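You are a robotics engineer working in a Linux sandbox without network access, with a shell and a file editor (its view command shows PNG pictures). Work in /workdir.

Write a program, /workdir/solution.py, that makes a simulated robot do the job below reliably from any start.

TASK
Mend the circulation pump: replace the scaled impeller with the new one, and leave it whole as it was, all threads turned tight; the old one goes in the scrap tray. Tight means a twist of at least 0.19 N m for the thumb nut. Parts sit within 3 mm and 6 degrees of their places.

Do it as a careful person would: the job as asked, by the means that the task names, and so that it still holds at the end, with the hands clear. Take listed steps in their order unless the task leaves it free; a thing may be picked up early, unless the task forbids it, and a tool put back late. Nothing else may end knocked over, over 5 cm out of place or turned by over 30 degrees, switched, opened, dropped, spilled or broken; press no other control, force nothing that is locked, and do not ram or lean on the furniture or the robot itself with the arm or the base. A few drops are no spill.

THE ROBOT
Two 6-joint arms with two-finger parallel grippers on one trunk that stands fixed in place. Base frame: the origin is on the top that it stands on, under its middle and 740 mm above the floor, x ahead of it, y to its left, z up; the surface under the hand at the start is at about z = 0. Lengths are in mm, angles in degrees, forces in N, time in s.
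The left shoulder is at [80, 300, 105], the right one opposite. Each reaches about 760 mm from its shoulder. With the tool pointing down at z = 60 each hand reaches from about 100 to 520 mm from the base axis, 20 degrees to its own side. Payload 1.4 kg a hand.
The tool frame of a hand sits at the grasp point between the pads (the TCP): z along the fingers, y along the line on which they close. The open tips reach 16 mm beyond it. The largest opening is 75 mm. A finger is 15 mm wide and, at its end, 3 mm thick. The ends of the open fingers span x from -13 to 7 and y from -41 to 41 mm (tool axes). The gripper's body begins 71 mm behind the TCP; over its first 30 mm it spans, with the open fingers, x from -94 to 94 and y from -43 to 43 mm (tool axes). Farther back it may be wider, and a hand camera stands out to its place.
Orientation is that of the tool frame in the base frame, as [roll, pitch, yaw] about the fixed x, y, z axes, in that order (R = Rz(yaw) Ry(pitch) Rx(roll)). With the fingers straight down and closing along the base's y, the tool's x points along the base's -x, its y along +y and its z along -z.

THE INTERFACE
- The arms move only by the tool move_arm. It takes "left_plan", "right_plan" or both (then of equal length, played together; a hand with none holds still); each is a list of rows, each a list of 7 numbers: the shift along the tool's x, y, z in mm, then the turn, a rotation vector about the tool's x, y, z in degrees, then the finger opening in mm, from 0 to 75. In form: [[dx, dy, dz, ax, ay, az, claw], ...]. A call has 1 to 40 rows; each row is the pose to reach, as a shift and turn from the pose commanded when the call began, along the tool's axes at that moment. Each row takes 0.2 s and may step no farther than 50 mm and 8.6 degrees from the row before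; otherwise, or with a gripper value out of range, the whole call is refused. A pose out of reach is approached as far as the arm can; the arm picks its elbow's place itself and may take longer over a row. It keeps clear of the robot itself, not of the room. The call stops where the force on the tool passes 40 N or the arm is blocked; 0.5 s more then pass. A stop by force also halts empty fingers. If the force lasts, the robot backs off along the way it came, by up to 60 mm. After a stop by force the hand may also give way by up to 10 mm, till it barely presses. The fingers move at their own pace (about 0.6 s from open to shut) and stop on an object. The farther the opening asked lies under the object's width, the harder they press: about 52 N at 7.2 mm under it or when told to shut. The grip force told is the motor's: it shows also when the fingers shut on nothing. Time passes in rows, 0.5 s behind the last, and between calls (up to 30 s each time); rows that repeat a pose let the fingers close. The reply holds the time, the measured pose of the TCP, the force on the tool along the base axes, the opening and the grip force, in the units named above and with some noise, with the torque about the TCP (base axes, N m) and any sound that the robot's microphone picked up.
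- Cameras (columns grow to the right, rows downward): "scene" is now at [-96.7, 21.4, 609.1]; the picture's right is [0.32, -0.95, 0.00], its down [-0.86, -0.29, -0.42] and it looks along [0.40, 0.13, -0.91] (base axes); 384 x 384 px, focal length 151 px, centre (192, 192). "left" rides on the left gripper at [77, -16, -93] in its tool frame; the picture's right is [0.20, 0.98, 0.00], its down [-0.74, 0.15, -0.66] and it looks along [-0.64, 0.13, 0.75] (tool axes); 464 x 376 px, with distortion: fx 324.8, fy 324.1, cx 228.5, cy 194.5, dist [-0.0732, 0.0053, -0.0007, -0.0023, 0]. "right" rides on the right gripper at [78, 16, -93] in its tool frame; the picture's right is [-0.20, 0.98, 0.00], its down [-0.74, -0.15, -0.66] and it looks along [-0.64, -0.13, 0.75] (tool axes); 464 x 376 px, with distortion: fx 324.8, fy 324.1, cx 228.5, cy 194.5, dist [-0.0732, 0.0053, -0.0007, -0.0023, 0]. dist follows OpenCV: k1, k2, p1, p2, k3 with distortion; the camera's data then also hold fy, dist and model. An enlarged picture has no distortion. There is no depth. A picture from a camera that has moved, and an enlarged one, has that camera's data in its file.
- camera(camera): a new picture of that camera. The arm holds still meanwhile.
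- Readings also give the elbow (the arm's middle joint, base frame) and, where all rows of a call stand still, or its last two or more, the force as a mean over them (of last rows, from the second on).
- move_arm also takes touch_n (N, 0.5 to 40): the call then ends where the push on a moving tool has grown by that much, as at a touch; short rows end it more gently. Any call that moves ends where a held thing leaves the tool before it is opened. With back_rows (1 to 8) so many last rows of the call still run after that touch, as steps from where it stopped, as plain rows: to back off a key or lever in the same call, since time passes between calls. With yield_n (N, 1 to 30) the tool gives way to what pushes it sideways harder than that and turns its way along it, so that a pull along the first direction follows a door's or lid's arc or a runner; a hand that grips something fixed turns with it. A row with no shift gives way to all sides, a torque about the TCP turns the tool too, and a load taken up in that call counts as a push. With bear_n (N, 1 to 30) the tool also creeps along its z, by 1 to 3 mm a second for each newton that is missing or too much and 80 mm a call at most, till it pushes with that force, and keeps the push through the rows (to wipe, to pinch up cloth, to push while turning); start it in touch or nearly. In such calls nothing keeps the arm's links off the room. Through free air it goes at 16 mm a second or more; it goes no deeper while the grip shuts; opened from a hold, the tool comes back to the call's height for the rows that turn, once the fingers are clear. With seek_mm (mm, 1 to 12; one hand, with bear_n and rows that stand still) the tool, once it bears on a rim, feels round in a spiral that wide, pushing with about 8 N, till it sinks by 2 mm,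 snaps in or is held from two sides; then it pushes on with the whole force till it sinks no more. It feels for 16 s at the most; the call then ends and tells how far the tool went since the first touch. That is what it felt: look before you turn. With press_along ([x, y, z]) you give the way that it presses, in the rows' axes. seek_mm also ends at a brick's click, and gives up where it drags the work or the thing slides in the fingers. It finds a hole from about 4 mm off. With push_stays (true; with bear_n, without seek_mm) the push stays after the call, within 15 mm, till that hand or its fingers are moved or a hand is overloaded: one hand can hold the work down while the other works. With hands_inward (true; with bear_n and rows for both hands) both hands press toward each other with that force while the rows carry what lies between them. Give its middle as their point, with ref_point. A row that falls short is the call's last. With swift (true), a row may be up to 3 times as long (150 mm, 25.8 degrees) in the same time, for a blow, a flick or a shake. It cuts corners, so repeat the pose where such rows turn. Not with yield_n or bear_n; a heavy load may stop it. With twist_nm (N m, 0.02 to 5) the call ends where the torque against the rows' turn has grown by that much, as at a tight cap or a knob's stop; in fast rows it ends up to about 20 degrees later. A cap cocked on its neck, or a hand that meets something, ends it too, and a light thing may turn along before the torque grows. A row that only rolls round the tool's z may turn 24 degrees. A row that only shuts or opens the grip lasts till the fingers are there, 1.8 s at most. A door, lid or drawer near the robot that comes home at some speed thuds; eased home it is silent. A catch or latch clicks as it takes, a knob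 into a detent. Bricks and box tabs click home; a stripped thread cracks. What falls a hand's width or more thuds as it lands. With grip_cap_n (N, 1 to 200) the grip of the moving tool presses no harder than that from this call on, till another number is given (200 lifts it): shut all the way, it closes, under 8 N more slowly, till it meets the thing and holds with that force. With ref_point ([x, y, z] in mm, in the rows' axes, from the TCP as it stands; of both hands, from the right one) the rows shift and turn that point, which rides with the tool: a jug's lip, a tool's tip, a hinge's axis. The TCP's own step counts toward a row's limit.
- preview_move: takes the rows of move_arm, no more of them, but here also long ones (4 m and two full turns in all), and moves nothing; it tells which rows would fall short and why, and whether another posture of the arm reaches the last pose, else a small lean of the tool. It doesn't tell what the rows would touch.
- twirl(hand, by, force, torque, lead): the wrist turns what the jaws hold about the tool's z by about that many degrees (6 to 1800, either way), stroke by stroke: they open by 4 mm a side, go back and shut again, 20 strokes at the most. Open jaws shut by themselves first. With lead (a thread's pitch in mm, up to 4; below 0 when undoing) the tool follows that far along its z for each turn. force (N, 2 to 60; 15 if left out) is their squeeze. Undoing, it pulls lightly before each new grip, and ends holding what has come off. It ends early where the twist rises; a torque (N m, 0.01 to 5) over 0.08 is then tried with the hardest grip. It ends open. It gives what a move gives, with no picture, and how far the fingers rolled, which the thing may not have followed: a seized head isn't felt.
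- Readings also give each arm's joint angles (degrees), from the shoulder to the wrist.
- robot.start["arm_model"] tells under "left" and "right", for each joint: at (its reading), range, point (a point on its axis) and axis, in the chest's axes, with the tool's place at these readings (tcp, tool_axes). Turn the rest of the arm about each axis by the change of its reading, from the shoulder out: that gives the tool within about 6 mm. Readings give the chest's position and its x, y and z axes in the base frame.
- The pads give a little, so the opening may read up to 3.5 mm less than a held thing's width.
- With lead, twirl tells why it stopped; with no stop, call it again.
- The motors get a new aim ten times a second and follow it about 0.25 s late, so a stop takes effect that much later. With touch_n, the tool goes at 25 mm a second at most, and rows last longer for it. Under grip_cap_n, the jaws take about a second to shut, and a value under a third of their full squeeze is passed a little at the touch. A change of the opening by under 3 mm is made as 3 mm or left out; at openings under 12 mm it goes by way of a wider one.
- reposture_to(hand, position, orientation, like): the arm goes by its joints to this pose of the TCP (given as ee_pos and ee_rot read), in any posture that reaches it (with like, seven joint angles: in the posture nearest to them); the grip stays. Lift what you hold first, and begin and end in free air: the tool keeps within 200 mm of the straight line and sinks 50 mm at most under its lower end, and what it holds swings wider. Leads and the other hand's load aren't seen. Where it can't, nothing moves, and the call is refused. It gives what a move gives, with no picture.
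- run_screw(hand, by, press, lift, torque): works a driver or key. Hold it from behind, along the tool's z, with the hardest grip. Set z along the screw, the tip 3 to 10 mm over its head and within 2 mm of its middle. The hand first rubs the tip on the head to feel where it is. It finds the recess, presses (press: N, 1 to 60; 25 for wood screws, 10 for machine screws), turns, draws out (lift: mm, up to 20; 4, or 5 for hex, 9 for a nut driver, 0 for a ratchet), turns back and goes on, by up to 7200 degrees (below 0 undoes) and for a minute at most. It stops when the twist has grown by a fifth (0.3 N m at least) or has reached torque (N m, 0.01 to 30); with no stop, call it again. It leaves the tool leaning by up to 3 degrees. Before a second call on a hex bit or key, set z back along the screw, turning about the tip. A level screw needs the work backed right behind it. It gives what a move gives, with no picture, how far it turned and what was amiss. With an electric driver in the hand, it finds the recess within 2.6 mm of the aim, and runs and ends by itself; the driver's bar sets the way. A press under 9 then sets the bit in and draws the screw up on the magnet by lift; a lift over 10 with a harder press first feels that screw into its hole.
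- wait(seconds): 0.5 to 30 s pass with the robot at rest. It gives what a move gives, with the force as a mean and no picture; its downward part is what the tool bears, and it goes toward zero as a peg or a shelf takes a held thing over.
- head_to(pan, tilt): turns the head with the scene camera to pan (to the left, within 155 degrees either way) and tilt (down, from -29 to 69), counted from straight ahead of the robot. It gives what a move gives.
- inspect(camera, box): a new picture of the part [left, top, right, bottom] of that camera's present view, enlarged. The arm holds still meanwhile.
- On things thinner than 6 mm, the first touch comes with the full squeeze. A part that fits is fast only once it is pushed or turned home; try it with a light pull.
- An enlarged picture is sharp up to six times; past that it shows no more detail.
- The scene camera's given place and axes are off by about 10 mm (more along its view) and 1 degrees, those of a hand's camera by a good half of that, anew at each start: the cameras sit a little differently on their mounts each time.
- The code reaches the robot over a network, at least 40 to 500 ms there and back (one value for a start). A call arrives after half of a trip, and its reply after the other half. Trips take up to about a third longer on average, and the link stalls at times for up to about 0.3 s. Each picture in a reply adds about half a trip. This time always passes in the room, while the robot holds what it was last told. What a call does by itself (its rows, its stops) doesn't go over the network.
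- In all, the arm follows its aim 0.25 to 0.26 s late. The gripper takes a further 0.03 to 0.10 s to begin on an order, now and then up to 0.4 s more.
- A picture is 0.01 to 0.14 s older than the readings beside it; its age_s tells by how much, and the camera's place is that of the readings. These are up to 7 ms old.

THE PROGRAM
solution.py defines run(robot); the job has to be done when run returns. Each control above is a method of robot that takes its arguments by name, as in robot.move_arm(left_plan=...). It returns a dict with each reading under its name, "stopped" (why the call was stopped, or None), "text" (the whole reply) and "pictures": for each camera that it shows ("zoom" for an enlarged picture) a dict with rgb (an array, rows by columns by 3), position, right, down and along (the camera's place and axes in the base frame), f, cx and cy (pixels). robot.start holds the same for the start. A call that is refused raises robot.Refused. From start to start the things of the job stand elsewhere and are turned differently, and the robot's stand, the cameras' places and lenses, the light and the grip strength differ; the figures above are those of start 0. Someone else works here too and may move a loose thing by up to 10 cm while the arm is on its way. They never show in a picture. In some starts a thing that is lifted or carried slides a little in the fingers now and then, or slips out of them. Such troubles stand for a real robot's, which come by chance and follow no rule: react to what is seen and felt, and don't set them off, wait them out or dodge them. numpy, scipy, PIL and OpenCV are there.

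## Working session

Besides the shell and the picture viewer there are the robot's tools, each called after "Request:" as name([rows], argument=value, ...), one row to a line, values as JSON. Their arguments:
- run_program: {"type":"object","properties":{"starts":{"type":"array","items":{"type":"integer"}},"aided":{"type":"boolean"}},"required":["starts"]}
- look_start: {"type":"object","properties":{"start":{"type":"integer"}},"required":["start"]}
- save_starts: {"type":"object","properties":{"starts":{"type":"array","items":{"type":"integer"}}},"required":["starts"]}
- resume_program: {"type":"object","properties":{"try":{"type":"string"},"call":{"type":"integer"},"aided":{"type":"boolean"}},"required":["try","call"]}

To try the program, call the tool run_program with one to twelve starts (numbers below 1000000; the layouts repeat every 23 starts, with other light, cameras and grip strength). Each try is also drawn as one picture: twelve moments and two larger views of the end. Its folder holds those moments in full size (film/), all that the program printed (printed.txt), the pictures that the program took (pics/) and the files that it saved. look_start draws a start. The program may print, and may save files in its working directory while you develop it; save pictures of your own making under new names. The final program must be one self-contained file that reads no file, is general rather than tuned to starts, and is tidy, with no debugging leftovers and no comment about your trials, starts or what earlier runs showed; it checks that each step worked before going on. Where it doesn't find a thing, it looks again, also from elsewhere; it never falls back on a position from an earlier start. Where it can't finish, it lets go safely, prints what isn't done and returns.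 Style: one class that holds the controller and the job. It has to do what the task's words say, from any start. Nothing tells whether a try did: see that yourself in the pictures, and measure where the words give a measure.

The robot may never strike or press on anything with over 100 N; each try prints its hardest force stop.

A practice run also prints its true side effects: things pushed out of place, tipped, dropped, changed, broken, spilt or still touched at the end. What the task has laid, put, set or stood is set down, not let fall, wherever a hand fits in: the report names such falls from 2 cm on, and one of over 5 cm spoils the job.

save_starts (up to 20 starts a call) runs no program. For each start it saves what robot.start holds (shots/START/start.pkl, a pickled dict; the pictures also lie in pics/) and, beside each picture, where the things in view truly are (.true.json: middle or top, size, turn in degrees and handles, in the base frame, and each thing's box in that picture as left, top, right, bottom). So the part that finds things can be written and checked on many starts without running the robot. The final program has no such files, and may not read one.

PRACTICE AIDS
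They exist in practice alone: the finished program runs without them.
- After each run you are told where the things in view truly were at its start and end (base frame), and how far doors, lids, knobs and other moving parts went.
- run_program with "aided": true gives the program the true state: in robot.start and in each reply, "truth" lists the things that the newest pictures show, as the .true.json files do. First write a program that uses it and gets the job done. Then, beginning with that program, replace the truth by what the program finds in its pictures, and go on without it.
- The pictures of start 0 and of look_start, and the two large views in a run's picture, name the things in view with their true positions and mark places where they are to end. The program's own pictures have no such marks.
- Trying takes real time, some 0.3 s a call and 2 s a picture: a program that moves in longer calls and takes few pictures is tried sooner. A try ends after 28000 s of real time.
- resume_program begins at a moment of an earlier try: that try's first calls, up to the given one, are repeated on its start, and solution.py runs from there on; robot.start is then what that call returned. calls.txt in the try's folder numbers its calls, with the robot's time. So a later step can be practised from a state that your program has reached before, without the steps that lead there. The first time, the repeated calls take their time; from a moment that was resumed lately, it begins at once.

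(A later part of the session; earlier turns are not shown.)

```bash
cd /workdir; ls dev; wc -l dev/p*.py dev/dbg.py
```

```text
CT9.npy
V.npy
a.txt
all.py
an.py
b.txt
ba1.py
ba2.py
base0.py
build.py
ck.py
col.pkl
core.py
dbg.py
e1.py
e10.py
e11.py
e12.py
e2.py
e3.py
e4.py
e5.py
e6.py
e7.py
e8.py
e9.py
ed.py
err1.py
ev.py
fing.py
fz.py
hs.py
ins.py
kfit.py
kin.py
lay.py
lay2.py
lg.py
m.png
m2.png
mv.py
ov.py
p1.py
p2.py
p3.py
p4.py
p5.py
p6.py
p7.py
sv.py
t1.py
t10.py
t2.py
t3.py
t4.py
t5.py
t6.py
t7.py
t8.py
t9.py
tl.py
tr.sh
v1
v2
vis.py
x0.py
y0.py
  357 dev/p1.py
  241 dev/p2.py
   52 dev/p3.py
  249 dev/p4.py
  130 dev/p5.py
  216 dev/p6.py
  136 dev/p7.py
  101 dev/dbg.py
 1482 total
```

```bash
cd /workdir/dev; cat p1.py
```

```text
"""Replaces the circulation pump's impeller with the left arm.

Everything is located by fitting outlines to pictures: roughly with the scene camera, then closely with the
hand camera. Lengths are in mm, angles in degrees, and poses are 4 x 4 matrices.
"""
from functools import partial
from itertools import chain, product
from types import SimpleNamespace

import cv2
import numpy as np
from scipy.optimize import least_squares
from scipy.spatial.transform import Rotation

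inv = np.linalg.inv
norm = np.linalg.norm


def rot(v):
    """Rotation matrix of a rotation vector."""
    return cv2.Rodrigues(np.radians(np.asarray(v, float)))[0]


def frame(p=(0, 0, 0), R=None):
    T = np.eye(4)
    T[:3, 3] = p
    if R is not None:
        T[:3, :3] = R
    return T


def turn(x=0, y=0, z=0):
    return frame(R=rot([x, y, z]))


def up(z):
    return frame((0, 0, z))


def pose_of(x):
    """Pose from a shift and a rotation vector."""
    return frame(x[:3], rot(x[3:6]))


def vec_of(T):
    """Shift and rotation vector of a pose."""
    return np.r_[T[:3, 3], np.degrees(Rotation.from_matrix(T[:3, :3]).as_rotvec())]


def apply(T, P):
    return np.asarray(P, float) @ T[:3, :3].T + T[:3, 3]


def wrap(a, period=360):
    return (a + period / 2) % period - period / 2


def yaw_of(T):
    return np.degrees(np.arctan2(-T[0, 1], T[1, 1]))


def slope_of(T):
    return np.degrees(np.arccos(np.clip(T[2, 2], -1, 1)))


def upright(T, z):
    """The level pose at height z with the place and yaw of T."""
    return frame((T[0, 3], T[1, 3], z)) @ turn(z=yaw_of(T))


def tube(x, y, r_in, r_out, z0, z1, edges=""):
    """Edges that show: o and i the outer and inner one on top, b and h those below, s the sides."""
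    return ("tube", x, y, r_in, r_out, z0, z1, edges)


def box(x0, x1, y0, y1, z0, z1, edges=""):
    """Edges that show: x and y the top ones along these axes."""
    return ("box", x0, x1, y0, y1, z0, z1, edges)


def walls(tray):
    """The four walls of a tray."""
    _, x0, x1, y0, y1, _, top, _ = tray[0]
    return [box(x0, x0 + 5, y0, y1, 0, top), box(x1 - 5, x1, y0, y1, 0, top),
            box(x0, x1, y0, y0 + 5, 0, top), box(x0, x1, y1 - 5, y1, 0, top)]


def moved(shape, x, z):
    """A shape, shifted along x and z."""
    return [(kind, a + x, b + x * (kind == "box"), c, d, z0 + z, z1 + z, edges)
            for kind, a, b, c, d, z0, z1, edges in shape]


def span(shape, pose):
    """The heights of the lowest and the highest point of a shape's tubes."""
    heights = [apply(pose, (x, y, z))[2] + side * r * np.hypot(*pose[2, :2])
               for kind, x, y, _, r, z0, z1, _ in shape if kind == "tube" for z in (z0, z1) for side in (-1, 1)]
    return min(heights), max(heights)


DOWN = frame(R=np.diag([-1.0, 1.0, -1.0]))
PAD = np.array([-1.0, 0.0, 10.0])
FINGER = np.array([[-37.06, 1.39, -20.86], [-7.4, -0.04, 14.83], [4.68, 0.25, 15.85],
                   [5.65, 2.69, 15.78], [5.78, 7.48, -11.83], [5.91, 13.21, -25.86]])
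STIFFNESS = np.array([95.0, 95.0, 95.0, 11.0, 11.0, 11.0])
HAND_LEVELS = np.array([15.8, 8, 0, -12, -26, -40, -50])
SPINS = np.array([0] + [side * spin for spin in range(15, 106, 15) for side in (1, -1)])
SEEK = [(0, 0), (-1.7, 0), (1.7, 0), (0, 1.5), (0, -1.5), (-3.4, 0), (3.4, 0)]
LEANS = (-31, 37)
BENCH = (330, 220)
CELL = 2.0
RAY = np.r_[0:12:0.8, 12:40:2, 40:130:3]

STUD = 68.0
THREAD, PITCH = 6.0, 1.0
TIGHT, NUT_GRIP = 0.3, 36.0
NUT = [tube(0, 0, 3.08, 12.6, 4.5, 16, "oisb"), tube(0, 0, 3.08, 7.5, 0, 4.5, "bh")]
RING = [tube(0, 0, 12.7, 29, 0, 17, "ois")]
IMPELLER = [tube(0, 0, 3.2, 8.08, 9, 28, "ois"), tube(0, 0, 0, 20.8, 0, 8, "b")]
COVER = [tube(0, 0, 11.8, 16.05, 18.9, 47, "ois"), tube(0, 0, 12, 37.85, 0, 18.9, "o"),
         box(-60, -30, -8.4, 8.4, 0, 9.7, "x"), box(30, 60, -8.4, 8.4, 0, 9.7, "x"),
         tube(-STUD, 0, 3.66, 9.86, 0, 19, "ois"), tube(STUD, 0, 3.66, 9.86, 0, 19, "ois")]
BODY = [box(-84.4, 84.4, -54.5, 54.5, 0, 6, "xy"), tube(0, 0, 0, 36, 4, 66), tube(0, 0, 35, 42.8, 60, 67, "o"),
        tube(0, 0, 30.5, 37.9, 66, 82, "oi"), tube(0, 0, 23.1, 31.5, 66, 78.7, "i"), tube(0, 0, 0, 3, 66, 89.5, "os"),
        box(-60, -36, -8, 8, 64, 72.8, "x"), box(36, 60, -8, 8, 64, 72.8, "x"),
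        tube(-STUD, 0, 0, 9.85, 64, 82, "os"), tube(-STUD, 0, 0, 2.65, 82, 113, "os"),
        tube(STUD, 0, 0, 9.85, 64, 82, "os"), tube(STUD, 0, 0, 2.65, 82, 113, "os"),
        box(10, 30, 30, 66, 60, 80), box(-30, -10, -66, -30, 60, 80)]
PUMP_TOP = BODY[:1] + moved(COVER, 0, 82) + moved(NUT, STUD, 101) + moved(NUT, -STUD, 101)
SCRAP_TRAY = [box(-70, 70, -70, 70, 23, 25, "xy")]
PARTS_TRAY = [box(-125, 125, -155, 155, 10, 12, "xy")]
TRAY_FLOOR = 4.0
LEAFLET = [box(-215, 215, 0.577 * z - 107, 96, 0, z) for z in range(22, 270, 22)]
LEAFLET_LINES = [box(left, 200, 0.577 * z - 94, 0.577 * z - 93.9, z - 1, z, "x")
                 for left, z in ((-200, 2), (-200, 9), (58, 93.5), (-200, 124), (-200, 237), (-200, 263))]

# Colours as log(red / green) and log(blue / green), with their tolerances.
GREY, WHITE = np.array([-0.02, 0.03, 0.12, 0.12]), np.array([0.0, -0.04, 0.1, 0.1])
GOLD, YELLOW = np.array([0.18, -0.72, 0.18, 0.25]), np.array([0.12, -0.58, 0.12, 0.15])
RED, BLUE = np.array([0.58, -0.06, 0.2, 0.15]), np.array([-0.45, 0.55, 0.3, 0.3])
BROWN, PAPER = np.array([0.22, -0.36, 0.12, 0.15]), np.array([0.0, -0.04, 0.15, 0.1])


def new_part(name, shape, colour, grip, fingers, seat, entry, x=0.0, keeps_yaw=False, force=8.0):
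    """grip is the pads' height on it; fingers its width and the openings that clear it and squeeze it.

    seat and entry are the heights of its underside at home and where it meets its guide; force is the most
    that it takes to push it home. place is "pump" (rise over its seat), "hand", "bench" or "scrap" (at pose).
    """
    width, gape, squeeze = fingers
    return SimpleNamespace(name=name, shape=shape, colour=colour, grip=grip, width=width, gape=gape, squeeze=squeeze,
                           seat=seat, entry=entry, x=x, keeps_yaw=keeps_yaw, force=force, place="pump", rise=0.0, pose=None,
                           height=max(solid[6] for solid in shape), thread=THREAD * (shape is NUT), blur=2.0 if shape is RING else 3.5)


class Job:
    def __init__(self, robot):
        self.robot = robot
        self.state = robot.start
        model = robot.start["arm_model"]["left"]
        chest = np.array(robot.start["chest position"])
        joints = [0, 1, 3, 4, 5, 6]
        self.q_at = np.array(model["at"])[joints]
        self.limits = np.array(model["range"])[joints]
        self.points = np.array(model["point"])[joints] + chest
        axes = np.array(model["axis"])[joints]
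        self.axes = axes / norm(axes, axis=1)[:, None]
        self.home = frame(model["tcp"] + chest, Rotation.from_matrix(np.array(model["tool_axes"]).T).as_matrix())
        self.base = self.points[0, :2]
        self.offsets = np.zeros(6)
        self.command = self.reading()
        self.opening = 75.0
        self.mount = inv(self.camera_pose(robot.start["pictures"]["left"])) @ self.reading()
        self.nuts = [new_part("thumb nut", NUT, GOLD, 9.5, (24.7, 40, 20), 101, 113, x) for x in (STUD, -STUD)]
        self.cover = new_part("cover", COVER, GREY, 34, (31, 56, 24), 82, 113, keeps_yaw=True)
        self.ring = new_part("guide ring", RING, BLUE, 12, (56.7, 75, 53), 79, 82, keeps_yaw=True)
        self.old, self.new = (new_part(name, IMPELLER, colour, 22, (14.8, 36, 8), 68, 89.5, force=32)
                              for name, colour in (("old impeller", BROWN), ("new impeller", WHITE)))
        self.new.place = "bench"
        self.parts = [*self.nuts, self.cover, self.ring, self.old, self.new]
        self.pump = self.scrap_tray = self.parts_tray = self.leaflet = None
        self.held = self.grasp = self.first_grasp = None
        self.booked, self.blocked = [], []

    # ---- kinematics

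    def fk(self, q, jacobian=False):
        T = np.eye(4)
        lines = []
        for point, axis, angle in zip(self.points, self.axes, q - self.q_at):
            lines.append((apply(T, point), T[:3, :3] @ axis))
            R = rot(axis * angle)
            T = T @ frame(point - R @ point, R)
        T = T @ self.home
        if not jacobian:
            return T
        at, along = np.array(lines).transpose(1, 0, 2)
        return T, np.vstack([np.radians(np.cross(along, T[:3, 3] - at)).T, along.T])

    def ik(self, T, q):
        """Joint angles for a pose, and whether they were found."""
        q = q.copy()
        for _ in range(25):
            F, J = self.fk(q, True)
            error = np.r_[T[:3, 3] - F[:3, 3], np.degrees(cv2.Rodrigues(T[:3, :3] @ F[:3, :3].T)[0][:, 0])]
            if np.abs(error).max() < 0.01:
                return q, True
            step = np.linalg.solve(J.T @ J + 1e-4 * np.eye(6), J.T @ error)
            q += step * min(1, 20 / np.abs(step).max())
        return q, False

    def joints(self):
        return np.array(self.state["left_joint angles"])[[0, 1, 3, 4, 5, 6]]

    def reading(self, hand="left"):
        R = Rotation.from_euler("xyz", self.state[hand + "_ee_rot"], degrees=True).as_matrix()
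        return frame(self.state[hand + "_ee_pos"], R)

    def corrected(self, q, read, offsets):
        return self.fk(q + offsets) @ inv(self.fk(q)) @ read

    def tool(self):
        """Where the tool truly is."""
        return self.corrected(self.joints(), self.reading(), self.offsets)

    def azimuth(self, p):
        return np.degrees(np.arctan2(p[1] - self.base[1], p[0] - self.base[0]))

    def radius(self, p):
        return norm(p[:2] - self.base)

    def polar(self, radius, azimuth, z=0):
        a = np.radians(azimuth)
        return np.r_[self.base + radius * np.array([np.cos(a), np.sin(a)]), z]

    def hand_pose(self, p, spin=0, tilt=0):
        """Pads at p, spun about the vertical and tilted about the closing axis."""
        return frame(p) @ turn(z=self.azimuth(p) + spin) @ turn(y=-tilt) @ DOWN @ frame(-PAD)

    def posture(self, T):
        """True joint angles for a pose, and their least distance from a limit."""
        azimuth = self.azimuth(T[:3, 3])
        q, found = self.ik(T, np.array([-azimuth, 15, 90, 70, 90, wrap(yaw_of(T) - azimuth)]))
        motors = q - self.offsets
        margin = min((motors - self.limits[:, 0]).min(), (self.limits[:, 1] - motors).min(), motors[2] - 20)
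        return q, margin if found else -99.0

    def reachable(self, T, margin=3.0):
        return self.posture(T)[1] > margin

    def raised(self, T, z):
        """The pose over T with the pads at height z, leaning outward as far as the reach needs."""
        p = apply(T, PAD)
        outward = turn(z=self.azimuth(p))
        for height in np.r_[z:p[2]:-15]:
            for lean in range(0, 52, 3):
                U = frame((p[0], p[1], height)) @ outward @ turn(y=-lean) @ inv(outward) @ frame(-p) @ T
                if self.reachable(U, 1.5):
                    return U
        return T

    def loaded(self, T, push):
        """The pose to aim at so that the soft arm stands at T while it pushes down with that force."""
        q = self.posture(T)[0]
        levers = np.degrees(self.fk(q, True)[1][2]) / 1000
        return self.fk(q - np.degrees(levers * push / STIFFNESS))

    # ---- motion

    def call(self, name, **arguments):
        reply = getattr(self.robot, name)(**arguments)
        if "left_ee_pos" in reply:
            self.state = reply
        return reply

    def aim_for(self, q):
        """The pose to command for true joint angles."""
        return self.fk(np.clip(q - self.offsets, self.limits[:, 0] + 0.3, self.limits[:, 1] - 0.3))

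    def row(self, aim, opening):
        return [*map(float, vec_of(inv(self.command) @ aim)), float(opening)]

    def spares_body(self, T):
        """Whether the arm can come down to a pose without getting close to the robot itself."""
        T = frame(-8 * rot([0, 0, self.azimuth(T[:3, 3])])[:, 0]) @ T
        a, b, c = self.joints() + self.offsets, self.posture(self.raised(T, 150))[0], self.posture(T)[0]
        rows = [self.row(self.aim_for(q), self.opening) for q in (*np.linspace(a, b, 6)[1:], c)]
        return f"{len(rows)} (row" not in self.call("preview_move", left_plan=rows)["text"]

    def follow(self, steps, hold=1, **options):
        """Plays true poses as rows; a number among them is a row that sets the fingers.

        Returns why the arm stopped early, if it did.
        """
        q = self.joints() + self.offsets
        aim, plan = self.command, []
        for step in steps:
            if np.isscalar(step):
                self.opening = step
            else:
                q = self.ik(step, q)[0]
                aim = self.aim_for(q)
                last = plan[-1][0] if plan else self.command
                pace = (120, 25) if options.get("swift") else (45, 8)
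                plan += [(T, self.opening) for T in self.line(last, aim, *pace)[:-1]]
            plan.append((aim, self.opening))
        plan += plan[-1:] * hold
        while plan:
            part, plan = plan[:40], plan[40:]
            reply = self.call("move_arm", left_plan=[self.row(*entry) for entry in part], **options)
            short = any("out of reach" in key for key in reply)
            self.command = self.reading() if reply["stopped"] or short else part[-1][0]
            if reply["stopped"]:
                return reply["stopped"]
        return None

    @staticmethod
    def line(A, B, step=25.0, swing=6.0):
        x = vec_of(inv(A) @ B)
        n = int(max(1, np.ceil(norm(x[:3]) / step), np.ceil(norm(x[3:]) / swing)))
        return [A @ pose_of(x * k / n) for k in range(1, n + 1)]

    def arc(self, A, B, step=35.0):
        """Poses from A to B along which all joints turn evenly."""
        a, b = self.posture(A)[0], self.posture(B)[0]
        path = [self.fk(q) for q in np.linspace(a, b, 13)]
        moves = np.array([vec_of(inv(S) @ T) for S, T in zip(path, path[1:])])
        n = 12 * max(norm(moves[:, :3], axis=1).max() / step, norm(moves[:, 3:], axis=1).max() / 7.5)
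        return [self.fk(q) for q in np.linspace(a, b, int(n) + 2)[1:]]

    def go(self, T, step=25.0, **options):
        return self.follow(self.line(self.tool(), T, step), **options)

    def travel(self, T, height):
        """Goes to a pose up, across with the pads at that height, and down. It draws in to pass the leaflet."""
        A = self.tool()
        B, C = self.raised(A, height), self.raised(T, height)
        stops = [A, B, C, T]
        if self.leaflet is not None and not all(self.hand_clear(U, self.opening) for U in self.arc(B, C)[1:-2]):
            stops[2:2] = [self.hand_pose(self.polar(260, self.azimuth(U[:3, 3]), height)) for U in (B, C)]
        path = [pose for S, E in zip(stops, stops[1:]) if S is not E for pose in self.arc(S, E)]
        return self.follow(path) or self.trim(T, 4)

    def settle(self, T, within=0.6, limit=8.0):
        return self.go(T, 10) or self.trim(T, within, limit)

    def trim(self, T, within, limit=20.0):
        """Works off what friction or an earlier stop has left between the tool and its pose, up to a limit."""
        for _ in range(3):
            miss = vec_of(inv(self.tool()) @ T)
            if (norm(miss[:3]) < within and norm(miss[3:]) < 0.45 + 0.15 * within) or norm(miss[:3]) > limit:
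                break
            self.command = self.command @ pose_of(-(0.6 if norm(miss[:3]) < 3 else 0.85) * miss)
            if stopped := self.follow([T]):
                return stopped
        return None
```

```bash
cd /workdir/dev; cat p2.py p3.py
```

```text
    # ---- pictures

    @staticmethod
    def camera_pose(picture):
        axes = np.array([picture["right"], picture["down"], picture["along"]]).T
        return frame(picture["position"], Rotation.from_matrix(axes).as_matrix())

    @staticmethod
    def project(picture, X):
        z = np.maximum(X[..., 2], 1.0)
        x, y = X[..., 0] / z, X[..., 1] / z
        if "dist" in picture:
            k1, k2, p1, p2, k3 = picture["dist"]
            r2 = np.minimum(x * x + y * y, 3)
            g = 1 + r2 * (k1 + r2 * (k2 + r2 * k3))
            x, y = x * g + 2 * p1 * x * y + p2 * (r2 + 2 * x * x), y * g + p1 * (r2 + 2 * y * y) + 2 * p2 * x * y
        return np.stack([picture["f"] * x + picture["cx"] - 0.5, picture.get("fy", picture["f"]) * y + picture["cy"] - 0.5], -1)

    def snap(self):
        """A picture of the hand camera, with the camera's true pose."""
        picture = self.call("camera", camera="left")["pictures"]["left"]
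        far = [[5.9, 30, -66], [5.9, 0, -70], [-70, 1.4, -58]]
        outline = np.vstack([FINGER, far]) + [0, self.state["left_gripper_width"] / 2, 0]
        hidden = np.zeros(picture["rgb"].shape[:2], np.uint8)
        for side in (-1, 1):
            for corners in ([0, 1, 2, 3, 4, 7, 8], [4, 5, 6, 7, 8]):
                uv = self.project(picture, apply(self.mount, outline[corners] * [1, side, 1]))
                cv2.fillConvexPoly(hidden, cv2.convexHull(np.round(uv).astype(np.int32)), 1)
        hidden = cv2.dilate(hidden, np.ones((7, 7), np.uint8)) > 0
        return self.prepare(dict(picture, pose=self.tool() @ inv(self.mount)), hidden)

    def overview(self):
        """The bench in the scene camera, joined from enlarged tiles."""
        whole = self.call("camera", camera="scene")["pictures"]["scene"]
        pose = self.camera_pose(whole)
        bench = [(x, y, z) for x, y in ((60, -250), (0, 620), (520, -300), (600, 600)) for z in (0, 100)]
        uv = self.project(whole, apply(inv(pose), bench))
        size, tile, zoom = len(whole["rgb"]), 96, 4
        counts = np.minimum(np.ceil(np.ptp(uv, axis=0) / tile - 0.25), size // tile).astype(int)
        corner = np.clip((uv.min(0) + uv.max(0) - counts * tile) / 2, 0, size - counts * tile).astype(int)
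        rows = []
        for top in corner[1] + tile * np.arange(counts[1]):
            boxes = [[int(left), int(top), int(left + tile), int(top + tile)]
                     for left in corner[0] + tile * np.arange(counts[0])]
            tiles = [self.call("inspect", camera="scene", box=b)["pictures"]["zoom"]["rgb"] for b in boxes]
            rows.append(np.hstack([cv2.resize(t, (tile * zoom, tile * zoom)) for t in tiles]))
        return self.prepare(dict(rgb=np.vstack(rows), pose=pose, f=whole["f"] * zoom,
                                 cx=(whole["cx"] - corner[0]) * zoom, cy=(whole["cy"] - corner[1]) * zoom))

    def prepare(self, picture, hidden=None):
        image = cv2.GaussianBlur(np.sqrt(picture["rgb"].astype(np.float32) + 10) * 16, (0, 0), 0.7)
        hidden = np.zeros(image.shape[:2], bool) if hidden is None else hidden
        return dict(picture, image=image, hidden=hidden, slant=self.slant(image, hidden))

    @staticmethod
    def slant(image, hidden, blur=1.2):
        """At each pixel the cosine and sine of twice the edge's direction, fading where there is no edge."""
        soft = cv2.GaussianBlur(image, (0, 0), blur)
        gx, gy = cv2.Sobel(soft, -1, 1, 0) / 8, cv2.Sobel(soft, -1, 0, 1) / 8
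        xx, xy, yy = (gx * gx).sum(2), (gx * gy).sum(2), (gy * gy).sum(2)
        return (np.stack([xx - yy, 2 * xy]) / (xx + yy + 16) * ~hidden).astype(np.float32)

    # ---- outline fitting

    @staticmethod
    def outline(shape, eye, step):
        """Points and tangents of a shape's marked edges."""
        points, tangents = [], []

        def add_line(a, b, step):
            a, b = np.array(a, float), np.array(b, float)
            n = max(3, int(norm(b - a) / step))
            points.append(a + (np.arange(n)[:, None] + 0.5) / n * (b - a))
            tangents.append(np.tile((b - a) / norm(b - a), (n, 1)))

        for kind, a, b, c, d, z0, z1, edges in shape:
            if kind == "box":
                if "x" in edges:
                    for y in (c, d):
                        add_line((a, y, z1), (b, y, z1), step * (2 if z1 < 10 else 1))
                if "y" in edges:
                    for x in (a, b):
                        add_line((x, c, z1), (x, d, z1), step * (2 if z1 < 10 else 1))
                continue
            for mark, r, z in (("o", d, z1), ("i", c, z1), ("b", d, z0), ("h", c, z0)):
                if mark in edges:
                    t = np.linspace(0, 2 * np.pi, max(20, int(2 * np.pi * r / step)), endpoint=False)
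                    points.append(np.c_[a + r * np.cos(t), b + r * np.sin(t), 0 * t + z])
                    tangents.append(np.c_[-np.sin(t), np.cos(t), 0 * t])
            if "s" in edges:
                toward = np.arctan2(eye[1] - b, eye[0] - a)
                spread = np.arccos(min(1, d / max(1e-6, np.hypot(eye[0] - a, eye[1] - b))))
                for t in (toward - spread, toward + spread):
                    x, y = a + d * np.cos(t), b + d * np.sin(t)
                    add_line((x, y, z0), (x, y, z1), step)
        return np.vstack(points), np.vstack(tangents)

    @staticmethod
    def inside(shape, P, margin):
        x, y, z = P[..., 0], P[..., 1], P[..., 2]
        hit = np.zeros(x.shape, bool)
        for kind, a, b, c, d, z0, z1, _ in shape:
            level = (z > z0 + min(margin, 0)) & (z < z1 - margin)
            if kind == "box":
                hit |= level & (x > a + margin) & (x < b - margin) & (y > c + margin) & (y < d - margin)
            else:
                r2 = (x - a) ** 2 + (y - b) ** 2
                hit |= level & (r2 < (d - margin) ** 2) & (r2 >= (max(0, c + margin) ** 2 if c else 0))
        return hit

    def on_picture(self, picture, pose, P, tangents):
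        """Pixels and edge normals of model points, and which of them are in view."""
        X = apply(pose, P)
        uv = self.project(picture, X)
        t = self.project(picture, apply(pose, P + 0.2 * tangents)) - uv
        t /= norm(t, axis=1)[:, None] + 1e-9
        h, w = picture["hidden"].shape
        seen = (uv > 3).all(1) & (uv < [w - 4, h - 4]).all(1) & (X[:, 2] > 20) & (norm(X[:, :2], axis=1) < 1.6 * X[:, 2])
        seen[seen] = ~picture["hidden"][uv[seen, 1].astype(int), uv[seen, 0].astype(int)]
        return uv, np.c_[t[:, 1], -t[:, 0]], seen

    def visible(self, picture, shape, pose, others=(), step=2.0):
        """Edge points of a shape that the camera sees, with their pixels and normals."""
        eye = inv(pose)[:3, 3]
        P, tangents = self.outline(shape, eye, step)
        uv, normals, seen = self.on_picture(picture, pose, P, tangents)
        rays = eye - P[seen]
        rays = P[seen][:, None] + (rays / norm(rays, axis=1)[:, None])[:, None] * RAY[:, None]
        covered = self.inside(shape, rays, 0.3).any(1)
        for other, its_pose in others:
            covered |= self.inside(other, apply(inv(its_pose) @ pose, rays[:, 3:]), -0.7).any(1)
        seen[seen] = ~covered
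        return P[seen], uv[seen], normals[seen]

    @staticmethod
    def edge_search(picture, uv, normals, reach):
        """Nearest clear edge along each normal: its pixel and its weight."""
        s = np.arange(-reach - 1, reach + 1.01, 0.5)
        along = np.c_[-normals[:, 1], normals[:, 0]]
        profile = 0
        for k in (-1.3, 0, 1.3):
            q = (uv[:, None] + normals[:, None] * s[:, None] + k * along[:, None]).astype(np.float32)
            profile = profile + cv2.remap(picture["image"], q[..., 0], q[..., 1], cv2.INTER_LINEAR, borderMode=cv2.BORDER_REPLICATE) / 3
        g = norm(profile[:, 4:] - profile[:, :-4], axis=2) / 2
        s = s[3:-3]
        before, here, after = g[:, :-2], g[:, 1:-1], g[:, 2:]
        merit = np.where((here >= before) & (here > after), np.sqrt(np.minimum(here, 25)) * np.exp(-(s / reach) ** 2), 0)
        at = np.arange(len(uv)), merit.argmax(1)
        shift = s[at[1]] + 0.25 * (before[at] - after[at]) / np.minimum(before[at] - 2 * here[at] + after[at], -1e-6)
        weight = np.clip((here[at] - 1.5) / 6, 0, 1) * (merit[at] > 0)
        return uv + normals * np.clip(shift, -reach, reach)[:, None], weight

    @staticmethod
    def slide(picture, uv, normals, reach):
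        """How well the edges agree with the picture, for every shift within reach."""
        slant = np.pad(picture["slant"], ((0, 0), (reach, reach), (reach, reach)))
        size = 2 * reach + 1
        score = np.zeros((size, size), np.float32)
        for (u, v), (nx, ny) in zip(np.round(uv).astype(int), normals.astype(np.float32)):
            score += slant[0, v:v + size, u:u + size] * (nx * nx - ny * ny) + slant[1, v:v + size, u:u + size] * (2 * nx * ny)
        return score / max(1, len(uv))

    def refine(self, picture, sample, prior, spread, start=None, reaches=(6, 4, 3, 2, 2)):
        """Fits a pose to the edges. sample(pose) gives points, pixels and normals.

        prior is the expected pose and spread its uncertainty along and about its own axes.
        Returns the pose, the share of points that lie on an edge, and the pose's uncertainty.
        """
        x = np.zeros(6) if start is None else vec_of(inv(prior) @ start)
        stiffness = np.asarray(spread, float) ** -2
        for reach in reaches:
            P, uv, normals = sample(prior @ pose_of(x))
            if len(P) < 12:
                return prior, 0.0, np.asarray(spread, float)
            found, weight = self.edge_search(picture, uv, normals, reach)

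            def misses(x):
                return ((self.project(picture, apply(prior @ pose_of(x), P)) - found) * normals).sum(1)

            for _ in range(3):
                r = misses(x)
                J = np.stack([(misses(x + 1e-3 * e) - r) / 1e-3 for e in np.eye(6)], 1)
                w = weight / (1 + (4 * r / reach) ** 2) ** 1.5 / 0.6 ** 2
                H = J.T @ (J * w[:, None]) + np.diag(stiffness)
                x = x - np.linalg.solve(H, J.T @ (w * r) + x * stiffness)
        share = np.mean((np.abs(misses(x)) < 0.8) & (weight > 0.15))
        return prior @ pose_of(x), share, np.sqrt(np.diag(inv(H)))

    def locate(self, picture, shape, pose, centre, spread, others=(), reach=0, depths=(0,), yaws=(0,), keep=3):
        """Pose of a shape in the camera's frame, searched for around the expected one."""
        centre = frame(centre)

        def sample(T, step=2.0):
            P, uv, normals = self.visible(picture, shape, T @ inv(centre), others, step)
            return P - centre[:3, 3], uv, normals

        prior = pose @ centre
        starts = []
        for depth in depths if reach else ():
            for yaw in yaws:
                T = frame(prior[:3, 3] / norm(prior[:3, 3]) * depth) @ prior @ turn(z=yaw)
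                P, uv, normals = sample(T, 3.0)
                if len(P) >= 12:
                    score = self.slide(picture, uv, normals, reach)
                    v, u = np.unravel_index(score.argmax(), score.shape)
                    starts.append((score.max(), frame(np.array([u - reach, v - reach, 0]) * T[2, 3] / picture["f"]) @ T))
        starts = [T for _, T in sorted(starts, key=lambda s: -s[0])[:keep]] or [prior]
        T, share, doubt = max((self.refine(picture, sample, prior, spread, T) for T in starts), key=lambda fit: fit[1])
        return T @ inv(centre), share, doubt

    def finger_edges(self, width):
        points, tangents = [], []
        for side in (-1, 1):
            for k, count in enumerate((20, 8, 2, 14, 20)):
                if k < 2 and side < 0 and width < 45:
                    continue
                edge = FINGER[k + 1] - FINGER[k]
                u = np.linspace(0.1, 0.9, count) if count > 2 else np.array([0.35, 0.6])
                points.append((FINGER[k] + u[:, None] * edge + [0, width / 2, 0]) * [1, side, 1])
                tangents.append(np.tile(edge / norm(edge) * [1, side, 1], (count, 1)))
        return np.vstack(points), np.vstack(tangents)

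    def fit_mount(self, picture, width):
        """The tool's pose in the camera's frame, from the outline of the empty fingers."""
        picture = self.prepare(picture)
        P, tangents = self.finger_edges(width)

        def sample(T):
            uv, normals, seen = self.on_picture(picture, T, P, tangents)
            return P[seen], uv[seen], normals[seen]

        told = inv(self.camera_pose(picture)) @ self.reading()
        starts = []
        for depth in range(-32, 33, 4):
            T = frame([0, 0, depth]) @ told
            score = self.slide(picture, *sample(T)[1:], 40)
            v, u = np.unravel_index(score.argmax(), score.shape)
            starts.append((score.max(), frame(np.array([u - 40, v - 40, 0]) * T[2, 3] / picture["f"]) @ T))
        starts.sort(key=lambda s: -s[0])
        return max((self.refine(picture, sample, told, [12, 12, 12, 0.6, 0.6, 0.6], T) for _, T in starts[:3]), key=lambda fit: fit[1])

    # ---- searching

    def top_view(self, picture, grid, z):
        """Edge slants and colours of a picture, laid onto a grid of places at height z."""
        X = apply(inv(picture["pose"]), np.dstack([grid, np.full(grid.shape[:2], z)]))
        uv = self.project(picture, X).astype(np.float32)
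        unseen = cv2.remap(picture["hidden"].astype(np.uint8), uv, None, cv2.INTER_NEAREST, borderValue=1) > 0
        unseen |= norm(X[..., :2], axis=2) > 1.6 * X[..., 2]
        blur = 0.4 * CELL * picture["f"] / np.median(X[~unseen, 2]) if not unseen.all() else 1
        image = cv2.remap(cv2.GaussianBlur(picture["image"], (0, 0), blur), uv, None, cv2.INTER_LINEAR,
                          borderMode=cv2.BORDER_REPLICATE)
        return self.slant(image, unseen, 0.6), np.where(unseen[..., None], 9, self.chroma(image))

    @staticmethod
    def chroma(image):
        return 2 * np.log(image[..., ::2] / image[..., 1:2])

    @staticmethod
    def likeness(chroma, colour):
        return np.exp(-0.5 * (((chroma - colour[:2]) / colour[2:]) ** 2).sum(-1))

    def scan(self, picture, shape, colour, z, centre, reach, yaws=(0,), count=4):
        """The upright poses at height z, within reach of a centre, that suit edges and colour best."""
        P, tangents = self.outline(shape, np.array([1.0, 0, 1e3]), 5.0 if len(yaws) > 1 else 2.5)
        level = np.abs(tangents[:, 2]) < 0.5
        P, tangents = P[level], tangents[level]
        rim, half = int(norm(P[:, :2], axis=1).max() / CELL) + 2, int(reach / CELL)
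        steps, size = CELL * np.arange(-half - rim, half + rim + 1), 2 * half + 1
        grid = np.dstack(np.meshgrid(steps + centre[0], steps + centre[1]))
        views = {}
        for height in np.unique(P[:, 2].round(1)):
            slant, chroma = self.top_view(picture, grid, z + height)
            views[height] = slant, self.likeness(chroma, colour).astype(np.float32)
        scores = []
        for yaw in yaws:
            edges, tint = np.zeros((2, size, size), np.float32)
            for (x, y, height), (tx, ty, _) in zip(apply(turn(z=yaw), P), apply(turn(z=yaw), tangents)):
                slant, likeness = views[height.round(1)]
                u, v = round(x / CELL) + rim, round(y / CELL) + rim
                edges += slant[0, v:v + size, u:u + size] * float(ty * ty - tx * tx)
                edges -= slant[1, v:v + size, u:u + size] * float(2 * tx * ty)
                u, v = round(0.8 * x / CELL) + rim, round(0.8 * y / CELL) + rim
                tint += likeness[v:v + size, u:u + size]
            scores.append((edges / len(P) + 0.1) * np.sqrt(tint / len(P)))
        best, which = np.max(scores, 0), np.argmax(scores, 0)
        found = []
        for _ in range(count):
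            v, u = np.unravel_index(best.argmax(), best.shape)
            found.append((float(best[v, u]), frame((*grid[v + rim, u + rim], z)) @ turn(z=yaws[which[v, u]])))
            cv2.circle(best, (int(u), int(v)), max(4, rim // 2), -1.0, -1)
        return found
```

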